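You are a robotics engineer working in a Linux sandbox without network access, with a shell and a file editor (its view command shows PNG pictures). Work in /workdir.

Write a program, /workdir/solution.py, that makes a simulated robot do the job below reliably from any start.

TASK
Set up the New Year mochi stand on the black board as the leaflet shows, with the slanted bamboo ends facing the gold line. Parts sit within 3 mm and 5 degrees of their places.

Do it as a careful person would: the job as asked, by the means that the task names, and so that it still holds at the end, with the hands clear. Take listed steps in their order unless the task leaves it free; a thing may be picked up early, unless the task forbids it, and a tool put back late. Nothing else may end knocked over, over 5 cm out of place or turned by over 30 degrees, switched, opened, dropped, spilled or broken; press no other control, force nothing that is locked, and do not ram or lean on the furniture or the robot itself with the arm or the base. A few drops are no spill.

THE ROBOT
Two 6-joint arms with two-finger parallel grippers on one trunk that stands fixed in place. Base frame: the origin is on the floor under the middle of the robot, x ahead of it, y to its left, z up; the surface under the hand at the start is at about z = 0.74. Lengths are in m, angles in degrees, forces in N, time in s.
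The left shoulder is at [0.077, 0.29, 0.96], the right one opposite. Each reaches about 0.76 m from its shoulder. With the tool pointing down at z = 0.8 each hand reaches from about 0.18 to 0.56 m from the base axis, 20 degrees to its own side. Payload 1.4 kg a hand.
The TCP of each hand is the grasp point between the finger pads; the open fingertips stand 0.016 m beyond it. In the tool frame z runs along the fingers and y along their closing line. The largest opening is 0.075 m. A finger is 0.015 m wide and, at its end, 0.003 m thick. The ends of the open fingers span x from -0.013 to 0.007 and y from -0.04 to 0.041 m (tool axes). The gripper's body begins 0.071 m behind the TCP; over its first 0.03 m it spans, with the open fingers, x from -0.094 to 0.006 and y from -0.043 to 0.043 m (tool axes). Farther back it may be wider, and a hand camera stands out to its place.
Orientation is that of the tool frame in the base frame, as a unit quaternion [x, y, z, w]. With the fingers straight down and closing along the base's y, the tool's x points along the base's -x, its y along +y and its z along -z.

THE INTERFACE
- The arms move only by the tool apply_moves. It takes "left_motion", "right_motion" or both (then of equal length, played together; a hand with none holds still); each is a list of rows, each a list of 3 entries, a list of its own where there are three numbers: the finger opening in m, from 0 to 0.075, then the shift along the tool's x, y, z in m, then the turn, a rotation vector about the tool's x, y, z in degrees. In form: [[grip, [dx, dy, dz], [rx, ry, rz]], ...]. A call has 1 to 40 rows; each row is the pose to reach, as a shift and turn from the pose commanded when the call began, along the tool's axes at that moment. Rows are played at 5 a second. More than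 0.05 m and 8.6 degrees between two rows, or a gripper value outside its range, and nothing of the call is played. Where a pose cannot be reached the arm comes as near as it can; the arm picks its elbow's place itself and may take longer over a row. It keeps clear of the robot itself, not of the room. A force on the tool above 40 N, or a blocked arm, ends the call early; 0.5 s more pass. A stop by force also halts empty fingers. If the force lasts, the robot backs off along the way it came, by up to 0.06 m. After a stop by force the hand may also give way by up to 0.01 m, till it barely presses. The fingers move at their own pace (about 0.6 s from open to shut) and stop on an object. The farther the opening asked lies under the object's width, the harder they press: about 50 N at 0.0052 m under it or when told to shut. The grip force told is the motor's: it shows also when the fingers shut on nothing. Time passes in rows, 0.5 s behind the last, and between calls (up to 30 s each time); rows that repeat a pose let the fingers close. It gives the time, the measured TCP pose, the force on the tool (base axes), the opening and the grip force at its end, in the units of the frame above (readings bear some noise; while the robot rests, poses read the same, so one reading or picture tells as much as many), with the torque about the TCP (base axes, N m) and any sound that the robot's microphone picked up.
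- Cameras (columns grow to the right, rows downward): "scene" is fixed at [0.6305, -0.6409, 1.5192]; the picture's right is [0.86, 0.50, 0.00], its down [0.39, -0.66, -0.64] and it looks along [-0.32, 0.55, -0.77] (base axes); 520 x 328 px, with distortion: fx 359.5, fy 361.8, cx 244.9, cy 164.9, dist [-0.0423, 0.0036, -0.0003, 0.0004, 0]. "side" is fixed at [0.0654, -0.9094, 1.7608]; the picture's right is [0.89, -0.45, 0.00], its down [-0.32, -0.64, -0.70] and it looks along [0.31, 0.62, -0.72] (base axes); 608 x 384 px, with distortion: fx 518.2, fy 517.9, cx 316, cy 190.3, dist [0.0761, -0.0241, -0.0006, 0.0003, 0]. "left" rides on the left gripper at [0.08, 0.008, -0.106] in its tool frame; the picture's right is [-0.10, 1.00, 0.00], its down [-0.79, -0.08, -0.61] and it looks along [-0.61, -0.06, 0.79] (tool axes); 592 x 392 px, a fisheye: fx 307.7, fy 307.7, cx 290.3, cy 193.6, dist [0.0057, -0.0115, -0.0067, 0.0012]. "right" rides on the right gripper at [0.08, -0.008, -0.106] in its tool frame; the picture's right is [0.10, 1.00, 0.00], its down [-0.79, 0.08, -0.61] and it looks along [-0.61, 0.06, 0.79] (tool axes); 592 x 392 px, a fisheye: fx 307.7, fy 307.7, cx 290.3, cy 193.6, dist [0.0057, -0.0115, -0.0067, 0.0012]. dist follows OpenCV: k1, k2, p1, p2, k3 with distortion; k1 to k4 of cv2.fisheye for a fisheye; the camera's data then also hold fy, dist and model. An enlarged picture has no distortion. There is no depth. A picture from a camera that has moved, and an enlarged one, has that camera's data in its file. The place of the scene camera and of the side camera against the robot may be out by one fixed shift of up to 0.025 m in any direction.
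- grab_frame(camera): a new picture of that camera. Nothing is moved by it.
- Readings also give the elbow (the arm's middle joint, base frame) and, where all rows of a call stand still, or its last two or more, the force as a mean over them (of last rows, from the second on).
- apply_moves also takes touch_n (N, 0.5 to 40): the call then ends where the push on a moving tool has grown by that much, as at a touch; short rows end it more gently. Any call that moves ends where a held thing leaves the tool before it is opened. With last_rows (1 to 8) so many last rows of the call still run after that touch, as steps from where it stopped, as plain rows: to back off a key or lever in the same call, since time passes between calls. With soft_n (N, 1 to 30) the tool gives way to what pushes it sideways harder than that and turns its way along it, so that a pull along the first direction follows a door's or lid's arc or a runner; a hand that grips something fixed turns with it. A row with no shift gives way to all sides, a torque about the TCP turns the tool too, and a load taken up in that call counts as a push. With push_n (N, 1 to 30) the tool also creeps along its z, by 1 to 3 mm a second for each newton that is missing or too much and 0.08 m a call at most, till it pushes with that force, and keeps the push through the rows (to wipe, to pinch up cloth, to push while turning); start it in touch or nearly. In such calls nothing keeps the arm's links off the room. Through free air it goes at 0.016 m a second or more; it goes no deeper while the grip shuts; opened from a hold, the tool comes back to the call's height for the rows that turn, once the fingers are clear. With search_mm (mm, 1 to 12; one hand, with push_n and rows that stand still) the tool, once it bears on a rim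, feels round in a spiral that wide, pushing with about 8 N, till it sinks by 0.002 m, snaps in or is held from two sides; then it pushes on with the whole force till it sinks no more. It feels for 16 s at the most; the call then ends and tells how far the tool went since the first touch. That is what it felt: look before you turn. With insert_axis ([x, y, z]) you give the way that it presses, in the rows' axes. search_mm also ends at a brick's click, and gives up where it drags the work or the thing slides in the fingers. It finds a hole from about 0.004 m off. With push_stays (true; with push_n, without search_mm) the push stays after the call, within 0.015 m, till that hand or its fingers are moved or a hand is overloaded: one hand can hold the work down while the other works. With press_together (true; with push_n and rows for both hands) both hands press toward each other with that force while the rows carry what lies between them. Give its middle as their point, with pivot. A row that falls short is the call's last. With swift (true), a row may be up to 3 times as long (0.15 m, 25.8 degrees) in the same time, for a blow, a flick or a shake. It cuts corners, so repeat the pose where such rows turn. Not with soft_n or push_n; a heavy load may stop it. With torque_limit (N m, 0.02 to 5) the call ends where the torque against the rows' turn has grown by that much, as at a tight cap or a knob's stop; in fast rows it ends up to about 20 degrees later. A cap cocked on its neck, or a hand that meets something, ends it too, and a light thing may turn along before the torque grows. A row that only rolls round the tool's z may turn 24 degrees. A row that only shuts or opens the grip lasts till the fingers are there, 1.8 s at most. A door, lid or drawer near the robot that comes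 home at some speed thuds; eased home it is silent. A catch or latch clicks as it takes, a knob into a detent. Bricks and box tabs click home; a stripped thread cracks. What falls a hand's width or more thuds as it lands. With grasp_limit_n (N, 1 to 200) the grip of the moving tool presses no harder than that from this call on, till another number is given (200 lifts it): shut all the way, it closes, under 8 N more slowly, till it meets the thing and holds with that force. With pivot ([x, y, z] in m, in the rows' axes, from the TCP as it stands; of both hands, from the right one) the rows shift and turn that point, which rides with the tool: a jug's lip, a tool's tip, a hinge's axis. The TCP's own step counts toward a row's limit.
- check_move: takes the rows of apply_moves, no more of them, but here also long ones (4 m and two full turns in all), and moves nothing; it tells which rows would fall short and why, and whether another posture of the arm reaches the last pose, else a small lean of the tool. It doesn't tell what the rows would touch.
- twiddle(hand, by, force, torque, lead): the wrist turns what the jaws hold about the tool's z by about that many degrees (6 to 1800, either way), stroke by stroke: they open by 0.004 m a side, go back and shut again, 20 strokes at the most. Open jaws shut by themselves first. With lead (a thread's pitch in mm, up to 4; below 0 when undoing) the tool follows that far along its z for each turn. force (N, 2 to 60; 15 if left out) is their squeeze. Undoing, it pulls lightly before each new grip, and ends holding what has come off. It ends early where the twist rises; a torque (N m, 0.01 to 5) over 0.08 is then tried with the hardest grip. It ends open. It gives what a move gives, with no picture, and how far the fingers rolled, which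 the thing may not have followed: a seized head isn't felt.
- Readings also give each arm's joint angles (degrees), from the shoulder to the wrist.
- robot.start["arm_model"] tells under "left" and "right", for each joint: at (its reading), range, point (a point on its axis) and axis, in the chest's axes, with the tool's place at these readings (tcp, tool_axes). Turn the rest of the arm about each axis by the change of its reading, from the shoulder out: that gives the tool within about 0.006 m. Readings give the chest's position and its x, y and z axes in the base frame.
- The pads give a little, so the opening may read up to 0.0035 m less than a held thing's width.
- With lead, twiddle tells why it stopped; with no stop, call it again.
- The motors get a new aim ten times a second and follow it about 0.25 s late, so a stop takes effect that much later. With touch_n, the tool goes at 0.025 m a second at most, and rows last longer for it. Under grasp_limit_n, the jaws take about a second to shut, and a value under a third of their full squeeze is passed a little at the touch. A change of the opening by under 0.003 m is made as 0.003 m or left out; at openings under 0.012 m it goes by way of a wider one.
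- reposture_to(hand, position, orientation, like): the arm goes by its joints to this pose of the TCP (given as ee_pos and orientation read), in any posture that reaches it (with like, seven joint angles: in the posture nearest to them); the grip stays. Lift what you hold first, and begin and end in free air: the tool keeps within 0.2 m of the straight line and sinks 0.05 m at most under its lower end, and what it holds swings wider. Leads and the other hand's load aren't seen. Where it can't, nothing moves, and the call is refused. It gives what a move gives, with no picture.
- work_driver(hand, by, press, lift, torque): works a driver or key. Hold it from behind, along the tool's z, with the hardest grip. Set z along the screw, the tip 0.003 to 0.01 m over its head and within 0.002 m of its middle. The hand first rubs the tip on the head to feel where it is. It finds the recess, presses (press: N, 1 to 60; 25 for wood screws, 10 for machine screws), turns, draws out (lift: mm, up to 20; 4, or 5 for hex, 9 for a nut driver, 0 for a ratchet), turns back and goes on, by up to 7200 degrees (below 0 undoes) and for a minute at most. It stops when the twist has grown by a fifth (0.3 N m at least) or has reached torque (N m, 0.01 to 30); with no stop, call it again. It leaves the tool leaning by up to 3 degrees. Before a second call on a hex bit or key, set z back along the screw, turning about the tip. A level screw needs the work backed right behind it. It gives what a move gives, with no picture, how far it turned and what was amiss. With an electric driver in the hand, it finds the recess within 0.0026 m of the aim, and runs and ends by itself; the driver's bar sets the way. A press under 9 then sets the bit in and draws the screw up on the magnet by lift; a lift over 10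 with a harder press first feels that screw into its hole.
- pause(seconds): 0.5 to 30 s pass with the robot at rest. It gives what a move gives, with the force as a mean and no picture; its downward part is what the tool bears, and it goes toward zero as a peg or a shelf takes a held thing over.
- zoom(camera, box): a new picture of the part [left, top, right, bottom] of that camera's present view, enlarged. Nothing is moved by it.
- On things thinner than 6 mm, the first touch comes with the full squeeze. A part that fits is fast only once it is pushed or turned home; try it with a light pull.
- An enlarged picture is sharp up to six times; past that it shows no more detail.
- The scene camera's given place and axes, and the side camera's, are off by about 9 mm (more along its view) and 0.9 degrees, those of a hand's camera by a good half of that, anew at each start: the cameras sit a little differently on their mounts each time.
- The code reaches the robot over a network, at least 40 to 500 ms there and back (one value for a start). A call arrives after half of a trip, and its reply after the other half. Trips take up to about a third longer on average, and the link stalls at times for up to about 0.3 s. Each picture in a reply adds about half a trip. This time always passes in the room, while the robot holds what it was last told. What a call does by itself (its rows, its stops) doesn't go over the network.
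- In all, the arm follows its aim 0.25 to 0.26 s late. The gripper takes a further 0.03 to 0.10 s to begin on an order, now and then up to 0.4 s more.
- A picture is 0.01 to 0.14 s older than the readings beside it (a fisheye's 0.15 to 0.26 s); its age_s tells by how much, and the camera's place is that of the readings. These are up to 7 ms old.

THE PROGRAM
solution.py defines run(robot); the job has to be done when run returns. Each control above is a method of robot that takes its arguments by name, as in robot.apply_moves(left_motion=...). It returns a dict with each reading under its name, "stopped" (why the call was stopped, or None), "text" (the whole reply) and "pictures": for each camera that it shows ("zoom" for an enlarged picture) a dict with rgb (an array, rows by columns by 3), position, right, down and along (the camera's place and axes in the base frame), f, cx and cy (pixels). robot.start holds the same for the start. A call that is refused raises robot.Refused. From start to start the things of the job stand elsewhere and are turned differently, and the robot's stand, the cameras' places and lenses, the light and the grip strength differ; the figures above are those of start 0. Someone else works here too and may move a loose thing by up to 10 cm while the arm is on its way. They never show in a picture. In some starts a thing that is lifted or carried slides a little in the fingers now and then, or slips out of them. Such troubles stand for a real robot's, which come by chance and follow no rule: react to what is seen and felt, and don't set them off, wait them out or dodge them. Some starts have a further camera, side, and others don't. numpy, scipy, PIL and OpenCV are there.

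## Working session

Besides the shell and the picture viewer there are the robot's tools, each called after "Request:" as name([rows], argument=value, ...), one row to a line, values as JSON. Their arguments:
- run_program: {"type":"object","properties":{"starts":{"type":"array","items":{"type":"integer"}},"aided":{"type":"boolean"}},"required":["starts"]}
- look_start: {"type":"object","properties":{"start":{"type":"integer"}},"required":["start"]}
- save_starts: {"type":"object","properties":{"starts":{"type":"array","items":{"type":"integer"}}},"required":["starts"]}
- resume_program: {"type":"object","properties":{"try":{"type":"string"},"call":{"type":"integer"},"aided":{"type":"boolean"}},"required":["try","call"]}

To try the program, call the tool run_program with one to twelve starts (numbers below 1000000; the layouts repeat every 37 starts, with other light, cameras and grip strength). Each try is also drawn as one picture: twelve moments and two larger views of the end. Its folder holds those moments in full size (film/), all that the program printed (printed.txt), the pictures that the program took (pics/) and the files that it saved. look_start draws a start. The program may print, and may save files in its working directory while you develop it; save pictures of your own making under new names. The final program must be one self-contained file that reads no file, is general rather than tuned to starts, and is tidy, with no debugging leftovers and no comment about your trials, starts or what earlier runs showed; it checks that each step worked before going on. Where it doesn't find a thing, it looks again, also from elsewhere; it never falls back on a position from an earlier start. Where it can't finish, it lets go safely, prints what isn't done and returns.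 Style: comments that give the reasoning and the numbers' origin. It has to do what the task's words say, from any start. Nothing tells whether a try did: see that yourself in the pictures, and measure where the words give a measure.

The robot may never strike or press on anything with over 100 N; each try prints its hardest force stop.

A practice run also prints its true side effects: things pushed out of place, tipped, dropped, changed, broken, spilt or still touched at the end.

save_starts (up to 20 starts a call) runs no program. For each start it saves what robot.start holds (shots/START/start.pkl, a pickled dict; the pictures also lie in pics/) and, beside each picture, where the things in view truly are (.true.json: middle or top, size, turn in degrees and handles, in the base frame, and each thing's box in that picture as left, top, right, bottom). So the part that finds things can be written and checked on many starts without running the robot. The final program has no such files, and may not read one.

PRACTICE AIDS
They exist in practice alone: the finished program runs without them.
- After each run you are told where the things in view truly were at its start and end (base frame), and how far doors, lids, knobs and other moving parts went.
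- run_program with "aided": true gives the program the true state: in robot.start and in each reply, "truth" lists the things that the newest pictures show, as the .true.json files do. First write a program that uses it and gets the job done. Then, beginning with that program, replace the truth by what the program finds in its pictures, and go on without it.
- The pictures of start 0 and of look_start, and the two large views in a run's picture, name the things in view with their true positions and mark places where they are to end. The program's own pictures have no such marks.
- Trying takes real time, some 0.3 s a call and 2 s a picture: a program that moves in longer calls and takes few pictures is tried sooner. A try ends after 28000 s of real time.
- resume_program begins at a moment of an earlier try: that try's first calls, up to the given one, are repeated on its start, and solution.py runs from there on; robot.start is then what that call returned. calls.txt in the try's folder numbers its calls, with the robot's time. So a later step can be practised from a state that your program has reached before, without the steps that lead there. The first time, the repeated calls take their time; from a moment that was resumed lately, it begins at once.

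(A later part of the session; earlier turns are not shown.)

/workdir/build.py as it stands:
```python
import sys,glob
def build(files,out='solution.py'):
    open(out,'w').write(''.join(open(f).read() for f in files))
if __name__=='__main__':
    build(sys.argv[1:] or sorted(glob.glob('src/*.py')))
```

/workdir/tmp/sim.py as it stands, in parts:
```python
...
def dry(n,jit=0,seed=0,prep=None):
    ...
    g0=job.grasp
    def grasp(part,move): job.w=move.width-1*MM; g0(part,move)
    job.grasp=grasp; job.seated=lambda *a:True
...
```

```bash
cd /workdir; cat src/80_eyes.py src/60_calibration.py
```

```text
# ---------------------------------------------------------------- looking

BOARD_Z = TABLE_Z + 0.022
BENCH = (0.22, -0.62), (0.82, 0.62)  # corners of the stretch of table where the job's things may be
GOOD = 0.6  # right fits have a quality of 0.7 to 1, wrong ones seldom over 0.5


class HandView(View):
    """A hand camera's picture, kept with the arm's readings so that it can be placed anew after a calibration."""

    def __init__(self, picture, arm):
        super().__init__(picture, None)
        self.arm, self.q, self.lag, self.opening = arm, arm.q, arm.aim - arm.q, arm.width
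        self.other_arm = arm_bodies(arm.other, arm.other.joints(), arm.other.width, [LINK_RADIUS] * 3)

    def tool(self):
        return self.arm.tool(self.q + self.arm.slack(self.q, self.lag, self.arm.errors))


class Eyes:
    """Finds the things in the hand cameras' pictures. The fixed cameras are too far off and miss parts of the table."""

    def __init__(self, robot, scene):
        self.robot, self.scene = robot, scene
        self.calibration = Calibration(scene.arms)

    def update(self, views):
        """Places the views, and what may hide things in them, by what is now known."""
        for view in views:
            view.camera = view.tool() @ view.arm.seat()
            view.screens = [(None, *body, 2 * MM) for body in hand_bodies(view.tool(), view.opening)[:-1]]
            view.screens += [(thing.shape, thing.pose, thing.shape.solids, 1.5 * MM) for thing in self.scene.things()]
            view.screens += [(None, *body, 5 * MM) for body in view.other_arm]
        return views

    def whole(self, arm):
        return self.update([HandView(self.robot.grab_frame(camera=arm.side)["pictures"][arm.side], arm)])[0]

    def close_up(self, view, points):
        """An enlarged picture round these points; it shows finer detail than the whole one."""
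        uv, size = view.project(points), np.array(view.rgb.shape[1::-1])
        half = min(max(0.6 * np.ptp(uv, axis=0).max(), 50), size[1] / 2 - 1)
        middle = np.clip((uv.min(0) + uv.max(0)) / 2, half, size - half)
        reply = self.robot.zoom(camera=view.arm.side, box=[int(c) for c in (*(middle - half), *(middle + half))])
        return self.update([HandView(reply["pictures"]["zoom"], view.arm)])[0]

    def calibrate(self, views):
        """From the first pictures: each camera's seat on its hand, the board's place and the arms' errors."""
        board = self.scene.board
        for arm in self.scene.arms:
            own = [view for view in views if view.arm is arm]
            for view in own:
                view.camera, view.screens = arm.seat(), []
            found = climb(own, fingers_shape(), np.eye(4), spread(5, 5, 0.5, 0.5))
            if found.quality > GOOD and not arm.load:
                self.calibration.tips[arm] = apply(inv(arm.seat()) @ found.pose, FINGERTIPS)
        # At first a camera's direction is off by up to 7 degrees, so each view is searched by itself.
        for rough in True, False:
            self.calibration.records, seen = {arm: [] for arm in self.scene.arms}, []
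            for view in self.update(views):
                if rough:
                    spots = self.spots(view, board.patch, BOARD_Z + board.patch.height * MM)
                    guesses = [standing(x, y, BOARD_Z, yaw * DEG) for yaw in (0, -15, 15, -30, 30) for x, y, _ in spots]
                for T in guesses if rough else [board.pose]:
                    found = climb([view], board.shape, T, spread(10, 12, 3.5, 3.5) if rough else spread(3, 3, 1, 1))
                    if found.quality > 0.8 and found.count > 150:
                        self.calibration.add(view, found)
                        seen.append(found.pose)
                        break
            if not all(self.calibration.records.values()):
                return False
            board.pose = self.calibration.solve(standing(*seen[0][:2, 3], BOARD_Z, yaw_of(seen[0])))
        return True

    @staticmethod
    def spots(view, patch, level):
        P = patches(view, patch, level)
        return P[np.all((P[:, :2] > BENCH[0]) & (P[:, :2] < BENCH[1]), 1)]

    def find_leaflet(self, views, last_look):
        """It stands behind the board, 0.2 to 0.3 m from the red block. It matters only as something to keep off,
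        so if it doesn't show even at the last look, the hands keep off the nearest of these places."""
        leaflet, board = self.scene.leaflet, self.scene.board
        fits = [climb(self.update(views), leaflet.shape, board.pose @ standing(0.24, y, TABLE_Z - BOARD_Z), spread(25, 3, 1, 5))
                for y in (0, -0.07, 0.07)]
        found = max(fits, key=lambda f: f.quality)
        if found.quality > 0.45:
            leaflet.pose = standing(*found.pose[:2, 3], TABLE_Z, yaw_of(found.pose))
        elif last_look:
            leaflet.pose = board.pose @ standing(0.2, 0, TABLE_Z - BOARD_Z)

    def leads(self, part, view, last):
        """Stacks of poses worth trying for a part, one for each patch of its colour. At first it stands on the table,
        the fan facing the robot in its holder. A lost one may lie in any way, on the board or on the stack too; and as
        its patch may not stand out there, a grid round the place where it was last, and its own places, are tried as well."""
        scene, is_fan = self.scene, part is self.scene.fan
        stacks = [IN_HOLDER @ pose(turn(2, np.arange(-60, 61, 30) * DEG)) if is_fan else part.rests(0)]
        levels, others = [TABLE_Z], scene.bodies([part, scene.holder] if is_fan else [part])
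        if part.lost:
            stacks += [part.rests(lean) for lean in part.leans]
            levels += [BOARD_Z + other.places[0, 2, 3] for other in scene.parts[:5]]
        for rests, level in itertools.product(stacks, levels):
            feet = self.spots(view, part.patch, level + apply(rests[0], part.patch.height * MM * UP)[2])
            if last is not None and rests is stacks[0]:
                feet = np.vstack([feet, last + np.mgrid[-2:3, -2:3, :1].reshape(3, -1).T * 0.015])
            for x, y, _ in feet:
                below, above = distances(np.array([[(x, y, level + z)] for z in (-2 * MM, 12 * MM)]), 0, others).min(1)
                if below < 6 * MM < above and (last is None or np.hypot(x - last[0], y - last[1]) < 0.2):
                    yield standing(x, y, level) @ rests
        if part.lost:
            yield from (T @ part.rests(0) for T in scene.free_places(part)[::part.turns])

    def find(self, part, views, last=None):
        """The best fit of a part to any lead in these views, or None."""
        tries = [(np.linalg.norm(guesses[0, :3, 3] - view.eye), view, guesses)
                 for view in self.update(views) for guesses in self.leads(part, view, last)]
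        best, merit = None, GOOD - 0.25
        for distance, view, guesses in sorted(tries, key=lambda attempt: attempt[0]):
            handicap = 0.3 * distance  # far off, even a wrong shape comes within a pixel
            if 0.95 - handicap > merit:
                lean, pivot = 7 if part.lost else 0.7, pose(p=apply(guesses[0], part.patch.height * MM * UP))
                fits = [fit([view], part.shape, T, spread_about(T, pivot, (6, 6, 1.5), (lean, lean, 12))) for T in guesses]
                T = max(fits, key=sureness).pose
                found = fit([view], part.shape, T, spread_about(T, pivot, (4, 4, 1), (lean / 2, lean / 2, 8)))
                if sureness(found) - handicap > merit:
                    best, merit = found, sureness(found) - handicap
        return best

    def see_board(self, view):
        """Learns from the board in this view and makes the arm's pose agree with it. Tells whether the board showed.
        The pedestal and the dish hide much of it, so once they sit in their places their own edges count with it."""
        arm, board = view.arm, self.scene.board
        riders = [(part.shape, inv(board.pose) @ part.pose) for part in self.scene.parts[:2] if part.done]
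        found = climb([view], board.shape, board.pose, spread(3, 3, 0.7, 0.7), riders)
        if found.quality < GOOD or found.count < 60:
            return False
        if riders:  # they sit only within a millimetre of where they are thought to be, so the board has the last word
            alone = fit([view], board.shape, found.pose, spread(1, 1, 0.3, 0.3))
            found = alone if alone.quality > 0.7 and alone.count > 100 else found
        in_camera = inv(view.camera) @ found.pose
        if found.quality > 0.8 and found.count > 200:
            self.calibration.add(view, found)
            change = self.calibration.solve(board.pose) @ inv(board.pose)
            for thing in self.scene.things():
                thing.pose = change @ thing.pose
        arm.drift = np.eye(4)
        arm.drift = board.pose @ inv(view.tool() @ arm.seat() @ in_camera)
        self.update([view])
        return True

    def measure(self, part, views, spread, guesses=None):
        """Fits a part near its known pose, or the best of some guesses, in enlarged pictures. None if it isn't there."""
        guesses = [part.pose] if guesses is None else guesses
        closes = [self.close_up(view, np.vstack([apply(T, part.box) for T in guesses])) for view in views]
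        riders = [(self.scene.holder.shape, inv(IN_HOLDER))] if part is self.scene.fan and self.scene.in_holder() else []
        fits = [climb(closes, part.shape, T, spread, riders) for T in guesses]
        found = fit(closes, part.shape, max(fits, key=sureness).pose, spread / 2, riders)
        return part.alike(found.pose, part.pose) if found.quality > GOOD - 0.1 else None


def sureness(found):
    """A fit's quality, less an allowance for chance where only a part of the thing shows."""
    return found.quality - 0.4 * (1 - found.share)


# ---------------------------------------------------------------- calibration

FINGERTIPS = np.array([0, 0, 0.012])


class Calibration:
    """Finds both arms' errors and the board's place together, from pictures of the board and of the fingers."""

    def __init__(self, arms):
        self.arms = arms
        self.records = {arm: [] for arm in arms}
        self.tips = {}

    def add(self, view, found):
        # Edges are good to about 0.5 pixels; the error model itself to 0.25 mm and 0.05 degrees.
        noise = np.linalg.inv(found.information / 0.5 ** 2 + np.eye(6)) + np.diag([0.25 * MM] * 3 + [0.05 * DEG] * 3) ** 2
        self.records[view.arm].append((view.q, view.lag, view.camera, found.pose, np.linalg.cholesky(np.linalg.inv(noise)).T))

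    def misfit(self, arm, errors, board):
        """Weighted differences between what the arm saw and what it should have; errors and board are stacks."""
        parts = [(errors - ERROR_MEAN) / ERROR_SPREAD]
        seat = arm.seat(errors)
        if arm in self.tips:
            parts.append((apply(seat, self.tips[arm][None])[:, 0] - FINGERTIPS) / (0.3 * MM))
        if self.records[arm]:
            q, lag, assumed, seen, weights = map(np.array, zip(*self.records[arm]))
            cameras = arm.stand(errors)[:, None] @ arm.kin.forward(q + arm.slack(q, lag, errors[:, None])) @ seat[:, None]
            miss = np.einsum("nij,knj->kni", weights, offset(assumed @ inv(cameras) @ board[:, None], seen))
            parts.append(miss.reshape(len(errors), -1))
        return np.hstack(parts)

    def solve(self, board):
        """Updates the arms' errors and returns the board's pose."""
        x = np.r_[self.arms[0].errors, self.arms[1].errors, board[:2, 3], yaw_of(board)]
        scale = np.r_[ERROR_SPREAD, ERROR_SPREAD, 0.01, 0.01, 0.05]
        for _ in range(4):
            X = x + np.vstack([np.zeros(len(x)), np.diag(scale) * 1e-3])
            boards = pose(turn(2, X[:, -1]), np.c_[X[:, -3:-1], np.full(len(X), board[2, 3])])
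            R = np.hstack([self.misfit(arm, errors, boards) for arm, errors in zip(self.arms, np.split(X[:, :-3], 2, 1))])
            x = x - scale * np.linalg.lstsq((R[1:] - R[0]).T * 1e3, R[0], rcond=None)[0]
        self.arms[0].errors, self.arms[1].errors = np.split(x[:-3], 2)
        return standing(x[-3], x[-2], board[2, 3], x[-1])
```

```bash
cd /workdir; export PYTHONPATH=$PYTHONPATH:/workdir/tmp; (python3 tmp/sim.py 0 1 2 3 4 5 6 7 8 9 > tmp/a.txt 2>&1 &  python3 tmp/sim.py 10 11 12 13 14 15 16 17 18 19 > tmp/b.txt 2>&1; wait); cat tmp/a.txt tmp/b.txt | cut -c1-260
```

```text
0 0 33s/137s pedl 0.3 | disr 0.1 | larr 0.9 | TROUBLE the fingers closed to 0 mm on the large mochi | larr 0.9 | TROUBLE the fingers closed to 0 mm on the large mochi | larr 0.9 | TROUBLE the fingers closed to 0 mm on the large mochi | larr 1.0 | TROUBLE the f
1 0 22s/133s pedl 0.2 | disl 0.1 | larr 1.1 | TROUBLE the fingers closed to 0 mm on the large mochi | larr 1.1 | TROUBLE the fingers closed to 0 mm on the large mochi | larr 1.2 | TROUBLE the fingers closed to 0 mm on the large mochi | larr 1.3 | TROUBLE the f
2 0 21s/160s pedl 0.3 | disl 0.2 | larr 1.0 | TROUBLE the fingers closed to 0 mm on the large mochi | larr 1.0 | TROUBLE the fingers closed to 0 mm on the large mochi | larr 1.0 | TROUBLE the fingers closed to 0 mm on the large mochi | larl 1.1 | TROUBLE the f
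3 0 37s/132s pedl 0.2 | disl 0.1 | larr 1.0 | TROUBLE the fingers closed to 0 mm on the large mochi | larr 1.0 | TROUBLE the fingers closed to 0 mm on the large mochi | larr 1.1 | TROUBLE the fingers closed to 0 mm on the large mochi | larr 1.1 | TROUBLE the f
4 0 35s/142s pedr 0.2 | disl 0.2 | larr 1.0 | TROUBLE the fingers closed to 0 mm on the large mochi | larr 1.0 | TROUBLE the fingers closed to 0 mm on the large mochi | larr 1.0 | TROUBLE the fingers closed to 0 mm on the large mochi | larr 1.1 | TROUBLE the f
5 0 15s/141s pedr 0.2 | disl 0.4 | larr 1.0 | TROUBLE the fingers closed to 0 mm on the large mochi | larr 1.0 | TROUBLE the fingers closed to 0 mm on the large mochi | larr 1.0 | TROUBLE the fingers closed to 0 mm on the large mochi | larr 1.2 | TROUBLE the f
6 0 25s/147s pedl 2.9 | disl 0.1 | larr 1.1 | TROUBLE the fingers closed to 0 mm on the large mochi | larr 1.1 | TROUBLE the fingers closed to 0 mm on the large mochi | larl 1.1 | TROUBLE the fingers closed to 0 mm on the large mochi | larr 1.2 | TROUBLE the f
7 0 37s/137s pedl 0.2 | disl 0.1 | larr 0.9 | TROUBLE the fingers closed to 0 mm on the large mochi | larr 0.9 | TROUBLE the fingers closed to 0 mm on the large mochi | larr 0.9 | TROUBLE the fingers closed to 0 mm on the large mochi | larr 1.0 | TROUBLE the f
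8 0 32s/143s pedr 0.2 | disl 0.2 | larr 1.0 | TROUBLE the fingers closed to 0 mm on the large mochi | larr 1.2 | TROUBLE the fingers closed to 0 mm on the large mochi | larr 1.2 | tight | TROUBLE the fingers closed to 0 mm on the large mochi | larr 1.4 | TROUB
9 0 23s/161s pedl 0.2 | disl 0.1 | larr 1.0 | TROUBLE the fingers closed to 0 mm on the large mochi | larl 1.1 | TROUBLE the fingers closed to 0 mm on the large mochi | larr 1.2 | TROUBLE the fingers closed to 0 mm on the large mochi | larr 1.2 | TROUBLE the f
10 0 34s/138s pedl 0.3 | disl 0.2 | larr 0.9 | TROUBLE the fingers closed to 0 mm on the large mochi | larr 0.9 | TROUBLE the fingers closed to 0 mm on the large mochi | larr 1.0 | TROUBLE the fingers closed to 0 mm on the large mochi | larr 1.0 | TROUBLE the 
11 0 19s/144s pedl 0.3 | disl 0.1 | larr 1.0 | TROUBLE the fingers closed to 0 mm on the large mochi | larr 1.0 | TROUBLE the fingers closed to 0 mm on the large mochi | larr 1.1 | TROUBLE the fingers closed to 0 mm on the large mochi | larr 1.1 | TROUBLE the 
12 0 21s/144s pedl 0.2 | disl 0.1 | larr 1.1 | TROUBLE the fingers closed to 0 mm on the large mochi | larr 1.1 | TROUBLE the fingers closed to 0 mm on the large mochi | larr 1.1 | TROUBLE the fingers closed to 0 mm on the large mochi | larl 1.2 | TROUBLE the 
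13 0 34s/135s pedl 0.2 | disl 0.1 | larr 0.9 | TROUBLE the fingers closed to 0 mm on the large mochi | larr 0.9 | TROUBLE the fingers closed to 0 mm on the large mochi | larr 1.0 | TROUBLE the fingers closed to 0 mm on the large mochi | larr 1.0 | TROUBLE the 
14 0 36s/137s pedr 0.2 | disl 0.1 | larr 1.7 | TROUBLE the fingers closed to 0 mm on the large mochi | larr 2.0 | tight | TROUBLE the fingers closed to 0 mm on the large mochi | larr 2.0 | TROUBLE the fingers closed to 0 mm on the large mochi | larr 2.6 | TROU
15 0 16s/141s pedr 0.2 | disl 0.4 | larr 1.0 | TROUBLE the fingers closed to 0 mm on the large mochi | larr 1.0 | TROUBLE the fingers closed to 0 mm on the large mochi | larr 1.0 | TROUBLE the fingers closed to 0 mm on the large mochi | larr 1.1 | TROUBLE the 
16 0 35s/118s pedl 0.2 | disl 0.1 | larr 1.5 | TROUBLE the fingers closed to 0 mm on the large mochi | larr 2.5 | TROUBLE the fingers closed to 0 mm on the large mochi | larr 3.5 | TROUBLE the fingers closed to 0 mm on the large mochi | larr 4.5 | TROUBLE the 
17 0 18s/135s pedl 0.2 | disl 0.1 | larr 1.0 | TROUBLE the fingers closed to 0 mm on the large mochi | larr 1.0 | TROUBLE the fingers closed to 0 mm on the large mochi | larr 1.0 | TROUBLE the fingers closed to 0 mm on the large mochi | larr 1.2 | TROUBLE the 
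18 0 23s/158s pedl 0.2 | disl 0.2 | larr 1.0 | TROUBLE the fingers closed to 0 mm on the large mochi | larr 1.0 | TROUBLE the fingers closed to 0 mm on the large mochi | larl 1.1 | TROUBLE the fingers closed to 0 mm on the large mochi | larr 1.1 | TROUBLE the 
19 0 33s/146s pedl 0.2 | disl 0.2 | larl 1.0 | TROUBLE the fingers closed to 0 mm on the large mochi | larl 1.0 | TROUBLE the fingers closed to 0 mm on the large mochi | larl 1.1 | TROUBLE the fingers closed to 0 mm on the large mochi | larr 1.1 | TROUBLE the 
```

```bash
cd /workdir; export PYTHONPATH=$PYTHONPATH:/workdir/tmp; sed -i "s/job.w=move.width-1\*MM;/job.w=move.width-(5 if 'mochi' in part.name else 1)*MM;/" tmp/sim.py; (python3 tmp/sim.py 0 1 2 3 4 5 6 7 8 9 > tmp/a.txt 2>&1 &  python3 tmp/sim.py 10 11 12 13 14 15 16 17 18 19 > tmp/b.txt 2>&1; wait); cat tmp/a.txt tmp/b.txt | cut -c1-260
```

```text
0 0 14s/214s pedl 0.3 | disr 0.1 | larr 0.9 | smar 0.7 | orar 0.8 | fanr 0.3 | face 0.76 | posl 1.3 | posr 0.5 OK
1 0 15s/262s pedl 0.2 | disl 0.1 | larr 1.1 | smar 0.8 | oral 0.9 | fanHr 3.0 | face 0.36 | fanl 0.4 | face 0.82 | posl 0.5 | posr 0.6 OK
2 0 15s/250s pedl 0.3 | disl 0.2 | larr 1.0 | smar 0.7 | orar 0.5 | fanHr 2.9 | face 0.65 | fanl 0.4 | face 0.82 | posl 1.6 | posr 0.6 OK
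3 0 15s/212s pedl 0.2 | disl 0.1 | larr 1.0 | smar 0.8 | orar 0.6 | fanr 0.3 | face 0.82 | posl 0.5 | posr 1.1 OK
4 0 21s/273s pedr 0.2 | disl 0.2 | larr 1.0 | smar 0.7 | orar 0.7 | fanl 1.3 | face 0.81 | pos*l 1.7 | posl 0.5 | pos*r 1.7 | posr 0.5 OK
5 0 14s/274s pedr 0.2 | disl 0.4 | larr 1.0 | smar 0.7 | orar 2.0 | fanHr 4.2 | face 0.77 | fanl 1.0 | tight | face 0.89 | posl 0.6 | pos*r 1.8 | posr 0.5 OK
6 0 18s/270s pedl 2.9 | disl 0.1 | larr 1.1 | smar 0.8 | orar 0.6 | fanHr 3.0 | face 0.24 | fanl 0.4 | face 0.82 | pos*r 1.8 | posr 0.6 | posl 0.7 OK
7 0 19s/238s pedl 0.2 | disl 0.1 | larr 0.9 | smar 0.7 | orar 1.3 | fanr 0.3 | face 0.82 | pos*l 1.8 | posl 0.5 | posr 1.4 OK
8 0 15s/221s pedr 0.2 | disl 0.2 | larr 1.0 | smar 0.7 | orar 0.5 | fanr 0.4 | face 0.82 | posl 0.5 | posr 0.6 OK
9 0 22s/244s pedl 0.2 | disl 0.1 | larr 1.0 | smar 0.7 | orar 0.5 | fanr 0.5 | face 0.90 | posr 0.5 | pos*r 1.8 | posl 0.5 OK
10 0 14s/217s pedl 0.3 | disl 0.2 | larr 0.9 | smar 0.7 | orar 0.5 | fanr 0.7 | face 0.90 | posl 0.6 | posr 0.9 OK
11 0 18s/266s pedl 0.3 | disl 0.1 | larr 1.0 | smar 0.7 | orar 0.7 | fanHr 2.8 | face 0.65 | fanl 0.4 | tight | face 0.90 | posl 0.5 | pos*r 1.8 | posr 0.5 OK
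12 0 20s/290s pedl 0.2 | disl 0.1 | larr 1.1 | smal 0.7 | oral 0.7 | fanHr 3.0 | face 0.36 | fanl 0.4 | face 0.82 | posl 1.0 | pos*r 1.7 | posl 0.5 OK
13 0 22s/290s pedl 0.2 | disl 0.1 | larr 0.9 | smar 0.7 | orar 0.6 | fanHr 3.9 | face 0.49 | fanl 0.3 | face 0.82 | pos*l 1.7 | posl 0.5 | pos*r 1.8 | posr 0.5 OK
14 0 19s/247s pedr 0.2 | disl 0.1 | larr 1.7 | smar 0.7 | orar 0.5 | fanr 0.4 | face 0.82 | pos*l 1.7 | posl 0.5 | posr 2.3 OK
15 0 13s/270s pedr 0.2 | disl 0.4 | larr 1.0 | smar 0.7 | orar 0.5 | fanHr 3.0 | face 0.56 | fanl 1.0 | tight | face 0.89 | posl 0.6 | pos*r 1.8 | posr 0.5 OK
16 0 19s/243s pedl 0.2 | disl 0.1 | larr 1.5 | tight | smar 0.7 | orar 1.1 | fanr 0.4 | face 0.71 | pos*l 1.7 | posl 0.5 | posr 0.5 OK
17 0 19s/254s pedl 0.2 | disl 0.1 | larr 1.0 | smar 0.7 | orar 0.8 | fanHr 2.9 | face 0.79 | fanl 0.4 | tight | face 0.90 | posr 1.0 | tight | posl 0.6 OK
18 0 13s/252s pedl 0.2 | disl 0.2 | larr 1.0 | smal 0.7 | oral 0.7 | fanr 0.6 | face 0.90 | posl 0.6 | pos*r 1.9 | posr 0.5 OK
19 0 14s/235s pedl 0.2 | disl 0.2 | larl 1.0 | smal 0.7 | oral 0.8 | fanl 0.9 | face 0.82 | posl 0.5 | pos*r 1.8 | posr 0.5 OK
```

```bash
cd /workdir; python3 build.py src/*.py exp/hook.py; wc solution.py
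```

```text
  2117  14319 114473 solution.py
```

Request:
run_program(starts=[1,4,5,6,7,10,11,12], aided=true)

```text
start 1: the program ran to its end; ended at 506 s after 302 calls; force stops 0; side effects: none; picture: runs/024_start1/film.png
truly, at the start (base frame, m): wooden pedestal middle [0.379, 0.03, 0.764], turned 28.0 degrees; offering dish middle [0.535, 0.331, 0.753], turned 95.0 degrees; large round mochi middle [0.506, -0.322, 0.751], turned -127.0 degrees; small round mochi middle [0.472, -0.138, 0.749], turned -167.0 degrees; little orange middle [0.35, 0.127, 0.752], turned 64.0 degrees; paper fan middle [0.583, -0.207, 0.827], turned -90.0 degrees; bamboo posy middle [0.408, 0.388, 0.791], turned 28.0 degrees; bamboo posy middle [0.377, -0.094, 0.791], turned -167.0 degrees; teacup lid middle [0.37, -0.59, 0.755], turned 90.0 degrees; lacquer board middle [0.508, 0.055, 0.756], turned -90.0 degrees; blue teacup middle [0.34, -0.7, 0.773], turned 90.0 degrees; wooden saucer middle [0.47, -0.68, 0.748], turned 90.0 degrees; stone holder middle [0.584, -0.207, 0.757], turned -90.0 degrees
truly, at the end (base frame, m): wooden pedestal middle [0.502, 0.055, 0.786], turned 0.0 degrees; offering dish middle [0.503, 0.055, 0.815], turned 90.0 degrees; large round mochi middle [0.504, 0.056, 0.825], turned -142.0 degrees; small round mochi middle [0.504, 0.055, 0.846], turned 105.0 degrees; little orange middle [0.503, 0.055, 0.868], turned -91.0 degrees; paper fan middle [0.569, 0.055, 0.825], turned -92.0 degrees; bamboo posy middle [0.502, 0.153, 0.806], turned -88.0 degrees; bamboo posy middle [0.503, -0.043, 0.806], turned -93.0 degrees; teacup lid middle [0.37, -0.59, 0.755], turned 90.0 degrees; blue teacup middle [0.34, -0.7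, 0.773], turned 90.0 degrees; thumb nut middle [0.402, 0.685, 0.749], turned 90.0 degrees; wooden pusher middle [0.492, 0.665, 0.768], turned 90.0 degrees; thumb nut middle [0.402, 0.765, 0.749], turned 90.0 degrees; wooden saucer middle [0.47, -0.68, 0.748], turned 90.0 degrees; wooden pusher middle [0.492, 0.75, 0.768], turned 90.0 degrees
The mochi stand is set up.

start 4: the program ran to its end; ended at 601 s after 324 calls; force stops 0; side effects: none; picture: runs/024_start4/film.png
truly, at the start (base frame, m): wooden pedestal middle [0.339, 0.121, 0.764], turned 131.0 degrees; offering dish middle [0.563, 0.184, 0.753], turned 42.0 degrees; large round mochi middle [0.378, -0.321, 0.751], turned -11.0 degrees; small round mochi middle [0.317, -0.033, 0.749], turned -17.0 degrees; little orange middle [0.487, -0.447, 0.752], turned -113.0 degrees; paper fan middle [0.486, -0.358, 0.827], turned -55.0 degrees; bamboo posy middle [0.436, 0.199, 0.791], turned 154.0 degrees; bamboo posy middle [0.36, -0.456, 0.791], turned -20.0 degrees; stone holder middle [0.487, -0.357, 0.757], turned -55.0 degrees; lacquer board middle [0.458, -0.095, 0.756], turned -90.0 degrees; mochi stand leaflet middle [0.717, -0.127, 0.873], turned -95.0 degrees
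truly, at the end (base frame, m): wooden pedestal middle [0.452, -0.095, 0.786], turned 90.0 degrees; offering dish middle [0.453, -0.095, 0.815], turned 0.0 degrees; large round mochi middle [0.452, -0.096, 0.825], turned 79.0 degrees; small round mochi middle [0.454, -0.096, 0.846], turned -92.0 degrees; little orange middle [0.453, -0.096, 0.868], turned -93.0 degrees; paper fan middle [0.518, -0.095, 0.825], turned -90.0 degrees; bamboo posy middle [0.453, 0.002, 0.806], turned -91.0 degrees; bamboo posy middle [0.453, -0.194, 0.806], turned -90.0 degrees; thumb nut middle [0.352, 0.535, 0.749], turned 90.0 degrees; thumb nut middle [0.352, 0.615, 0.749], turned 90.0 degrees; wooden pusher middle [0.442, 0.515, 0.768], turned 90.0 degrees; wooden pusher middle [0.442, 0.6, 0.768], turned 90.0 degrees; teacup lid middle [0.32, -0.74, 0.755], turned 90.0 degrees; stone holder middle [0.487, -0.357, 0.757], turned -55.0 degrees; wooden pusher middle [0.522, 0.565, 0.768], turned 90.0 degrees; blue teacup middle [0.29, -0.85, 0.773], turned 90.0 degrees
The mochi stand is set up.

start 5: the program ran to its end; ended at 597 s after 313 calls; force stops 0; side effects: none; picture: runs/024_start5/film.png
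truly, at the start (base frame, m): wooden pedestal middle [0.417, 0.002, 0.764], turned 52.0 degrees; offering dish middle [0.597, 0.229, 0.753], turned 51.0 degrees; large round mochi middle [0.454, -0.361, 0.751], turned 30.0 degrees; small round mochi middle [0.562, -0.477, 0.749], turned -130.0 degrees; little orange middle [0.459, -0.281, 0.752], turned 52.0 degrees; paper fan middle [0.696, -0.369, 0.827], turned -104.0 degrees; bamboo posy middle [0.482, 0.144, 0.791], turned -139.0 degrees; bamboo posy middle [0.598, -0.304, 0.791], turned 64.0 degrees; thumb nut middle [0.452, 0.535, 0.749], turned 90.0 degrees; lacquer board middle [0.558, -0.095, 0.756], turned -90.0 degrees; wooden pusher middle [0.542, 0.515, 0.768], turned 90.0 degrees; thumb nut middle [0.452, 0.615, 0.749], turned 90.0 degrees; wooden pusher middle [0.542, 0.6, 0.768], turned 90.0 degrees; wooden pusher middle [0.622, 0.565, 0.768], turned 90.0 degrees; stone holder middle [0.698, -0.369, 0.757], turned -104.0 degrees
truly, at the end (base frame, m): wooden pedestal middle [0.552, -0.095, 0.786], turned 0.0 degrees; offering dish middle [0.553, -0.095, 0.815], turned 90.0 degrees; large round mochi middle [0.554, -0.094, 0.825], turned -27.0 degrees; small round mochi middle [0.554, -0.095, 0.846], turned -75.0 degrees; little orange middle [0.552, -0.095, 0.868], turned -89.0 degrees; paper fan middle [0.618, -0.095, 0.825], turned -89.0 degrees; bamboo posy middle [0.553, 0.003, 0.806], turned -91.0 degrees; bamboo posy middle [0.552, -0.192, 0.806], turned -91.0 degrees; thumb nut middle [0.452, 0.615, 0.749], turned 90.0 degrees; teacup lid middle [0.42, -0.74, 0.755], turned 90.0 degrees; blue teacup middle [0.39, -0.85, 0.773], turned 90.0 degrees
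The mochi stand is set up.

start 6: the program ran to its end; ended at 132 s after 46 calls; force stops 0; side effects: none; picture: runs/024_start6/film.png
truly, at the start (base frame, m): wooden pedestal middle [0.661, 0.287, 0.764], turned 32.0 degrees; offering dish middle [0.501, 0.283, 0.753], turned -164.0 degrees; large round mochi middle [0.44, -0.165, 0.751], turned 65.0 degrees; small round mochi middle [0.388, -0.258, 0.749], turned -166.0 degrees; little orange middle [0.513, -0.262, 0.752], turned -115.0 degrees; paper fan middle [0.583, -0.213, 0.827], turned -91.0 degrees; bamboo posy middle [0.347, 0.165, 0.791], turned 78.0 degrees; bamboo posy middle [0.385, -0.036, 0.791], turned -135.0 degrees; lacquer board middle [0.508, 0.055, 0.756], turned -90.0 degrees; stone holder middle [0.584, -0.213, 0.757], turned -91.0 degrees
truly, at the end (base frame, m): wooden pedestal middle [0.739, 0.308, 0.764], turned 30.0 degrees; offering dish middle [0.501, 0.283, 0.753], turned -164.0 degrees; large round mochi middle [0.44, -0.165, 0.751], turned 65.0 degrees; small round mochi middle [0.388, -0.258, 0.749], turned -166.0 degrees; little orange middle [0.513, -0.262, 0.752], turned -115.0 degrees; paper fan middle [0.583, -0.213, 0.827], turned -91.0 degrees; bamboo posy middle [0.347, 0.165, 0.791], turned 78.0 degrees; bamboo posy middle [0.385, -0.036, 0.791], turned -135.0 degrees; teacup lid middle [0.37, -0.59, 0.755], turned 90.0 degrees; blue teacup middle [0.34, -0.7, 0.773], turned 90.0 degrees; thumb nut middle [0.402, 0.685, 0.749], turned 90.0 degrees; wooden saucer middle [0.47, -0.68, 0.748], turned 90.0 degrees; thumb nut middle [0.402, 0.765, 0.749], turned 90.0 degrees; wooden pusher middle [0.492, 0.665, 0.768], turned 90.0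 degrees; wooden pusher middle [0.492, 0.75, 0.768], turned 90.0 degrees
not in its place: pedestal, dish, large mochi, small mochi, orange, fan, posy, posy; not finished: no grip takes the pedestal toward its place

start 7: the program ran to its end; ended at 1134 s after 618 calls; force stops 0; side effects: ny large broken; picture: runs/024_start7/film.png
truly, at the start (base frame, m): wooden pedestal middle [0.448, 0.345, 0.764], turned -73.0 degrees; offering dish middle [0.338, 0.34, 0.753], turned -81.0 degrees; large round mochi middle [0.412, -0.438, 0.751], turned 53.0 degrees; small round mochi middle [0.325, -0.284, 0.749], turned -18.0 degrees; little orange middle [0.338, -0.167, 0.752], turned 81.0 degrees; paper fan middle [0.547, -0.241, 0.827], turned -110.0 degrees; bamboo posy middle [0.316, 0.003, 0.791], turned 118.0 degrees; bamboo posy middle [0.342, -0.071, 0.791], turned -13.0 degrees; lacquer board middle [0.458, -0.045, 0.756], turned -90.0 degrees; stone holder middle [0.548, -0.241, 0.757], turned -110.0 degrees; mochi stand leaflet middle [0.673, 0.043, 0.873], turned -82.0 degrees
truly, at the end (base frame, m): wooden pedestal middle [0.452, -0.045, 0.786], turned 180.0 degrees; offering dish middle [0.451, -0.045, 0.815], turned -180.0 degrees; large round mochi middle [0.453, -0.045, 0.825], turned 144.0 degrees; small round mochi middle [0.454, -0.045, 0.846], turned -18.0 degrees; little orange middle [0.453, -0.046, 0.868], turned -90.0 degrees; paper fan middle [0.518, -0.045, 0.825], turned -91.0 degrees; bamboo posy middle [0.483, 0.259, 0.755], turned 154.0 degrees; bamboo posy middle [0.342, -0.071, 0.791], turned -13.0 degrees; thumb nut middle [0.352, 0.585, 0.749], turned 90.0 degrees; teacup lid middle [0.32,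 -0.69, 0.755], turned 90.0 degrees; thumb nut middle [0.352, 0.665, 0.749], turned 90.0 degrees; wooden pusher middle [0.442, 0.565, 0.768], turned 90.0 degrees; wooden pusher middle [0.442, 0.65, 0.768], turned 90.0 degrees; blue teacup middle [0.29, -0.8, 0.773], turned 90.0 degrees; wooden pusher middle [0.522, 0.615, 0.768], turned 90.0 degrees; wooden saucer middle [0.42, -0.78, 0.748], turned 90.0 degrees
not in its place: posy, posy; not finished: the posy won't go into its place

start 10: the program ran to its end; ended at 735 s after 447 calls; force stops 0; side effects: none; picture: runs/024_start10/film.png
truly, at the start (base frame, m): wooden pedestal middle [0.385, 0.189, 0.764], turned -107.0 degrees; offering dish middle [0.505, 0.368, 0.753], turned -80.0 degrees; large round mochi middle [0.397, -0.375, 0.751], turned -114.0 degrees; small round mochi middle [0.294, -0.103, 0.749], turned 179.0 degrees; little orange middle [0.509, -0.292, 0.752], turned -86.0 degrees; paper fan middle [0.588, -0.319, 0.827], turned -114.0 degrees; bamboo posy middle [0.361, 0.274, 0.791], turned 72.0 degrees; bamboo posy middle [0.32, -0.208, 0.791], turned -25.0 degrees; lacquer board middle [0.458, -0.045, 0.756], turned -90.0 degrees; stone holder middle [0.589, -0.32, 0.757], turned -114.0 degrees
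truly, at the end (base frame, m): wooden pedestal middle [0.452, -0.045, 0.786], turned 0.0 degrees; offering dish middle [0.452, -0.045, 0.815], turned -90.0 degrees; large round mochi middle [0.453, -0.045, 0.825], turned -147.0 degrees; small round mochi middle [0.453, -0.044, 0.846], turned 54.0 degrees; little orange middle [0.452, -0.045, 0.868], turned -89.0 degrees; paper fan middle [0.518, -0.045, 0.825], turned -90.0 degrees; bamboo posy middle [0.452, 0.053, 0.806], turned -91.0 degrees; bamboo posy middle [0.453, -0.142, 0.806], turned -89.0 degrees; thumb nut middle [0.352, 0.585, 0.749], turned 90.0 degrees; thumb nut middle [0.352, 0.665, 0.749], turned 90.0 degrees; teacup lid middle [0.32, -0.69, 0.755], turned 90.0 degrees; wooden pusher middle [0.442, 0.565, 0.768], turned 90.0 degrees; wooden pusher middle [0.442, 0.65, 0.768], turned 90.0 degrees; blue teacup middle [0.29, -0.8, 0.773], turned 90.0 degrees; wooden pusher middle [0.522, 0.615, 0.768], turned 90.0 degrees; wooden saucer middle [0.42, -0.78, 0.748], turned 90.0 degrees
not in its place: fan

start 11: the program ran to its end; ended at 228 s after 98 calls; force stops 0; side effects: ny large broken; picture: runs/024_start11/film.png
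truly, at the start (base frame, m): wooden pedestal middle [0.371, 0.409, 0.764], turned -151.0 degrees; offering dish middle [0.452, 0.243, 0.753], turned -99.0 degrees; large round mochi middle [0.449, -0.217, 0.751], turned -18.0 degrees; small round mochi middle [0.533, -0.242, 0.749], turned 176.0 degrees; little orange middle [0.475, -0.37, 0.752], turned -43.0 degrees; paper fan middle [0.638, -0.27, 0.827], turned -95.0 degrees; bamboo posy middle [0.369, 0.022, 0.791], turned -75.0 degrees; bamboo posy middle [0.546, -0.368, 0.791], turned 27.0 degrees; teacup lid middle [0.37, -0.64, 0.755], turned 90.0 degrees; blue teacup middle [0.34, -0.75, 0.773], turned 90.0 degrees; lacquer board middle [0.508, 0.005, 0.756], turned -90.0 degrees; wooden saucer middle [0.47, -0.73, 0.748], turned 90.0 degrees; mochi stand leaflet middle [0.709, 0.115, 0.873], turned -87.0 degrees
truly, at the end (base frame, m): wooden pedestal middle [0.502, 0.005, 0.786], turned 90.0 degrees; offering dish middle [0.502, 0.004, 0.815], turned -90.0 degrees; large round mochi middle [0.504, 0.005, 0.825], turned -37.0 degrees; small round mochi middle [0.533, -0.242, 0.749], turned 176.0 degrees; little orange middle [0.475, -0.37, 0.752], turned -43.0 degrees; paper fan middle [0.638, -0.27, 0.827], turned -95.0 degrees; bamboo posy middle [0.369, 0.022, 0.791], turned -75.0 degrees; bamboo posy middle [0.546, -0.368, 0.791], turned 27.0 degrees; teacup lid middle [0.37, -0.64, 0.755], turned 90.0 degrees; thumb nut middle [0.402, 0.635, 0.749], turned 90.0 degrees; blue teacup middle [0.34, -0.75, 0.773], turned 90.0 degrees; thumb nut middle [0.402, 0.715, 0.749], turned 90.0 degrees; wooden pusher middle [0.492, 0.615, 0.768], turned 90.0 degrees; wooden pusher middle [0.492, 0.7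, 0.768], turned 90.0 degrees; wooden saucer middle [0.47, -0.73, 0.748], turned 90.0 degrees; wooden pusher middle [0.572, 0.665, 0.768], turned 90.0 degrees
not in its place: large mochi, small mochi, orange, fan, posy, posy; not finished: no grip takes the large mochi toward its place

start 12: the program ran to its end; ended at 527 s after 312 calls; force stops 0; side effects: none; picture: runs/024_start12/film.png
truly, at the start (base frame, m): wooden pedestal middle [0.359, 0.047, 0.764], turned 40.0 degrees; offering dish middle [0.553, 0.356, 0.753], turned -167.0 degrees; large round mochi middle [0.463, -0.175, 0.751], turned -19.0 degrees; small round mochi middle [0.312, -0.163, 0.749], turned 180.0 degrees; little orange middle [0.325, -0.056, 0.752], turned 128.0 degrees; paper fan middle [0.584, -0.201, 0.827], turned -83.0 degrees; bamboo posy middle [0.434, 0.392, 0.791], turned -144.0 degrees; bamboo posy middle [0.458, -0.29, 0.791], turned -165.0 degrees; teacup lid middle [0.37, -0.59, 0.755], turned 90.0 degrees; lacquer board middle [0.508, 0.055, 0.756], turned -90.0 degrees; blue teacup middle [0.34, -0.7, 0.773], turned 90.0 degrees; wooden saucer middle [0.47, -0.68, 0.748], turned 90.0 degrees
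truly, at the end (base frame, m): wooden pedestal middle [0.502, 0.055, 0.786], turned 90.0 degrees; offering dish middle [0.503, 0.055, 0.815], turned 90.0 degrees; large round mochi middle [0.503, 0.056, 0.825], turned -1.0 degrees; small round mochi middle [0.503, 0.055, 0.846], turned -86.0 degrees; little orange middle [0.502, 0.055, 0.868], turned -91.0 degrees; paper fan middle [0.569, 0.055, 0.825], turned -87.0 degrees; bamboo posy middle [0.503, 0.153, 0.806], turned -91.0 degrees; bamboo posy middle [0.503, -0.042, 0.806], turned -90.0 degrees; teacup lid middle [0.37, -0.59, 0.755], turned 90.0 degrees; blue teacup middle [0.34, -0.7, 0.773], turned 90.0 degrees; thumb nut middle [0.402, 0.685, 0.749], turned 90.0 degrees; wooden pusher middle [0.492, 0.665, 0.768], turned 90.0 degrees; thumb nut middle [0.402, 0.765, 0.749], turned 90.0 degrees; wooden saucer middle [0.47, -0.68, 0.748], turned 90.0 degrees; wooden pusher middle [0.492, 0.75, 0.768], turned 90.0 degrees
The mochi stand is set up.
```

```bash
cd /workdir; export PYTHONPATH=$PYTHONPATH:/workdir/tmp; grep -n -A45 "PLAN large" runs/024_start11/log.txt | cut -c1-170 | head -90
```

```text
46:PLAN large mochi @66 t136 right cost 1.3 30/52  > 29/45 goal [0.0, -0.0, 52.0] 
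47-  measure large mochi @70 t148 q0.93 n137 [-2.7 0.7 2.5 | 0.3 -0.3 -0.0] est-truth -0.4 2.4 z-0.4 yaw 0.0 lean 0.5/0
48-  approach @71 t154 [1.0 -0.3 1.7 | 0.2 -0.2 -0.2]
49-  measure large mochi @73 t154 q0.97 n123 [0.2 -1.6 0.1 | -0.1 0.2 0.0] est-truth -0.2 0.8 z-0.3 yaw 0.0 lean 0.3/0
50-  grip @74 t156 61.0 -> 61.0 mm 0.1 N
51-  grip @75 t158 0.0 -> 50.4 mm 1.1 N
52-  await @78 t163 38.5 mm 7.4 N
53-  board True q0.99 n333 seen [0.1 0.1 0.1 | -0.0 0.0 -0.0] drift [-0.1 -0.0 0.1 | -0.0 0.0 0.0]
54-  measure large mochi @82 t169 q0.85 n84 [-0.9 0.5 1.2 | 2.2 0.8 -0.1] est-truth -2.4 -0.2 z2.3 yaw 0.0 lean 2.5/2
55-  board True q0.97 n320 seen [0.0 0.1 0.1 | -0.0 0.0 -0.0] drift [-0.0 -0.1 0.1 | 0.0 0.0 -0.0]
56-  measure large mochi @85 t172 q0.78 n79 [-1.3 0.5 1.1 | 2.2 1.6 -0.0] est-truth -2.7 -0.0 z3.4 yaw 0.0 lean 1.2/3
57-  approach @86 t177 [-0.8 -1.3 -2.3 | -0.2 0.2 0.1]
58-  nudge [-0.8 -0.1 -1.7 | 0.3 0.1 -0.6]
59-  nudge [-0.2 -0.4 -1.7 | -0.0 -0.1 -0.2]
60-  nudge [-0.2 0.3 -1.8 | 0.2 -0.1 -0.6]
61-  nudge [0.4 0.0 -1.7 | 0.1 -0.2 -0.2]
62-  SEATED [0.4 0.0 1.3 | 0.1 -0.2 -0.2]
63-  grip @91 t184 71.0 -> 71.5 mm 0.1 N
64-  board True q0.96 n316 seen [0.1 0.1 0.2 | -0.0 0.1 -0.0] drift [-0.2 0.2 0.3 | 0.0 0.0 0.0]
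65-  measure large mochi @94 t187 q0.47 n137 NONE
66-  watch @95 t191 right face 0.46
67-  board True q0.99 n219 seen [-0.0 0.0 0.2 | 0.0 -0.0 0.0] drift [-0.3 -0.3 0.7 | -0.2 0.3 -0.1]
68-  measure large mochi @97 t191 q1.00 n81 [12.4 9.5 -6.4 | -2.5 -5.3 -0.0] est-truth 9.4 9.6 z-4.9 yaw 0.0 lean 5.8/0
69-  MISPLACED large mochi 5.14
70-TROUBLE @97 t191 no grip takes the large mochi toward its place
71-TROUBLE @97 t191 no grip takes the large mochi toward its place
72-TROUBLE @97 t191 no grip takes the large mochi toward its place
73-TROUBLE @97 t191 no grip takes the large mochi toward its place
74-TROUBLE @97 t191 no grip takes the large mochi toward its place
75-TROUBLE @97 t191 no grip takes the large mochi toward its place
76-TROUBLE @97 t191 no grip takes the large mochi toward its place
77-TROUBLE @97 t191 no grip takes the large mochi toward its place
78-TROUBLE @97 t191 no grip takes the large mochi toward its place
79-TROUBLE @97 t191 no grip takes the large mochi toward its place
80-TROUBLE @97 t191 no grip takes the large mochi toward its place
81-TROUBLE @97 t191 no grip takes the large mochi toward its place
82-TROUBLE @97 t191 no grip takes the large mochi toward its place
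83-TROUBLE @97 t191 no grip takes the large mochi toward its place
84-TROUBLE @97 t191 no grip takes the large mochi toward its place
85-TROUBLE @97 t191 no grip takes the large mochi toward its place
86-TROUBLE @97 t191 no grip takes the large mochi toward its place
87-TROUBLE @97 t191 no grip takes the large mochi toward its place
88-TROUBLE @97 t191 no grip takes the large mochi toward its place
89-TROUBLE @97 t191 no grip takes the large mochi toward its place
90-TROUBLE @97 t191 no grip takes the large mochi toward its place
91-TROUBLE @97 t191 no grip takes the large mochi toward its place
```

```bash
cd /workdir; grep -n -A32 "PLAN large" runs/024_start7/log.txt | cut -c1-170 | head -60; echo; tail -32 runs/024_start6/log.txt | cut -c1-170
```

```text
49:PLAN large mochi @70 t152 right cost 1.3 20/52  > 19/52 goal [0.0, -0.0, 52.0] 
50-  measure large mochi @74 t167 q0.95 n137 [-1.5 -0.0 3.2 | -0.1 0.1 -0.0] est-truth 0.1 -0.9 z0.4 yaw 0.0 lean 0.2/0
51-  approach @75 t173 [0.2 -0.5 0.9 | 0.0 0.2 0.2]
52-  measure large mochi @77 t173 q0.91 n137 [0.2 -0.2 0.6 | -0.1 0.2 -0.0] est-truth 0.3 -1.0 z1.0 yaw 0.0 lean 0.4/0
53-  grip @78 t176 61.0 -> 61.1 mm 0.0 N
54-  grip @79 t178 0.0 -> 50.4 mm 2.2 N
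55-  await @82 t183 39.0 mm 7.5 N
56-  board True q0.99 n326 seen [0.2 -0.1 0.3 | 0.0 0.3 0.1] drift [-0.1 0.1 -0.1 | 0.1 0.2 0.1]
57-  measure large mochi @86 t191 q0.90 n83 [-0.4 -0.1 1.1 | -0.2 1.6 -0.0] est-truth -1.2 -0.8 z2.7 yaw 0.0 lean 2.4/1
58-  approach @87 t196 [-1.1 -0.1 -1.5 | -0.1 0.5 -0.1]
59-  nudge [0.2 0.2 -0.2 | -0.3 0.1 0.6]
60-  SEATED [0.2 0.2 2.8 | -0.3 0.1 0.6]
61-  grip @89 t200 71.0 -> 71.0 mm 0.0 N
62-  board True q0.99 n312 seen [0.2 -0.1 0.4 | 0.0 0.2 0.1] drift [-0.0 -0.1 0.0 | 0.2 0.2 0.1]
63-  measure large mochi @92 t202 q0.31 n105 NONE
64-  watch @93 t207 right face 0.54
65-  board True q0.95 n187 seen [0.0 -0.3 0.5 | 0.1 0.2 0.1] drift [-0.6 0.8 -0.0 | 0.1 0.6 0.1]
66-  measure large mochi @95 t207 q0.67 n120 [1.1 -1.2 -0.3 | -0.4 -3.0 0.0] est-truth 0.0 -1.3 z0.2 yaw 0.0 lean 3.1/0
67-  MISPLACED large mochi 0.61
68-PLAN small mochi @95 t207 right cost 1.0 20/32  > 19/41 goal [1.0, -1.0, 76.0] 
69-  measure small mochi @98 t216 q0.92 n105 [0.6 3.3 2.3 | -0.2 0.2 -0.0] est-truth 1.2 -0.1 z-0.2 yaw 0.0 lean 0.2/0
70-  approach @99 t222 [-0.9 -0.9 1.1 | -0.2 0.1 -0.1]
71-  measure small mochi @101 t222 q0.90 n105 [-0.2 -0.3 0.2 | 0.0 0.0 -0.0] est-truth 1.0 -0.5 z0.0 yaw 0.0 lean 0.3/0
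72-  grip @102 t225 47.0 -> 46.0 mm 0.3 N
73-  grip @103 t226 0.0 -> 38.5 mm 2.2 N
74-  await @104 t228 38.5 mm 2.5 N
75-  board True q0.98 n302 seen [0.2 -0.1 0.3 | 0.1 0.3 -0.0] drift [0.1 -0.1 0.2 | 0.0 0.1 0.1]
76-  measure small mochi @108 t234 q0.93 n67 [1.9 0.5 -2.6 | 4.4 -2.8 0.0] est-truth 3.2 -0.4 z1.1 yaw 0.0 lean 6.3/4
77-  board True q0.98 n303 seen [0.2 -0.0 0.3 | 0.0 0.3 -0.0] drift [0.1 -0.4 0.3 | 0.0 0.1 0.1]
78-  measure small mochi @111 t238 q0.86 n66 [1.9 0.2 -2.8 | 4.3 -2.9 -0.0] est-truth 3.3 -1.4 z-0.2 yaw 0.0 lean 0.2/2
79-  approach @112 t243 [-0.8 -0.2 1.1 | -0.1 -0.1 0.1]
80-  nudge [-0.3 0.1 0.1 | -0.2 -0.2 0.6]
81-  SEATED [-0.3 0.1 3.1 | -0.2 -0.2 0.6]

  find pedestal 8 q0.92 n368 (0.669 0.278 31) est-truth -1.5 -0.4 z1.1 yaw -0.2 lean 0.1/0
PLAN pedestal @20 t35 left cost 2.7 39/33  > 40/66 goal [0.0, 0.0, 0.0] 
  measure pedestal @24 t63 q0.09 n286 NONE
TROUBLE @24 t63 the pedestal isn't where it was
  find pedestal 1 none
  find pedestal 8 q0.92 n346 (0.746 0.299 30) est-truth -3.7 -0.2 z1.6 yaw 0.6 lean 0.5/0
TROUBLE @45 t104 no grip takes the pedestal toward its place
TROUBLE @45 t104 no grip takes the pedestal toward its place
TROUBLE @45 t104 no grip takes the pedestal toward its place
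TROUBLE @45 t104 no grip takes the pedestal toward its place
TROUBLE @45 t104 no grip takes the pedestal toward its place
TROUBLE @45 t104 no grip takes the pedestal toward its place
TROUBLE @45 t104 no grip takes the pedestal toward its place
TROUBLE @45 t104 no grip takes the pedestal toward its place
TROUBLE @45 t104 no grip takes the pedestal toward its place
TROUBLE @45 t104 no grip takes the pedestal toward its place
TROUBLE @45 t104 no grip takes the pedestal toward its place
TROUBLE @45 t104 no grip takes the pedestal toward its place
TROUBLE @45 t104 no grip takes the pedestal toward its place
TROUBLE @45 t104 no grip takes the pedestal toward its place
TROUBLE @45 t104 no grip takes the pedestal toward its place
TROUBLE @45 t104 no grip takes the pedestal toward its place
TROUBLE @45 t104 no grip takes the pedestal toward its place
TROUBLE @45 t104 no grip takes the pedestal toward its place
TROUBLE @45 t104 no grip takes the pedestal toward its place
TROUBLE @45 t104 no grip takes the pedestal toward its place
TROUBLE @45 t104 no grip takes the pedestal toward its place
TROUBLE @45 t104 no grip takes the pedestal toward its place
TROUBLE @45 t104 no grip takes the pedestal toward its place
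TROUBLE @45 t104 no grip takes the pedestal toward its place
TROUBLE @45 t104 no grip takes the pedestal toward its place
END @46 t132 cpu 48
```

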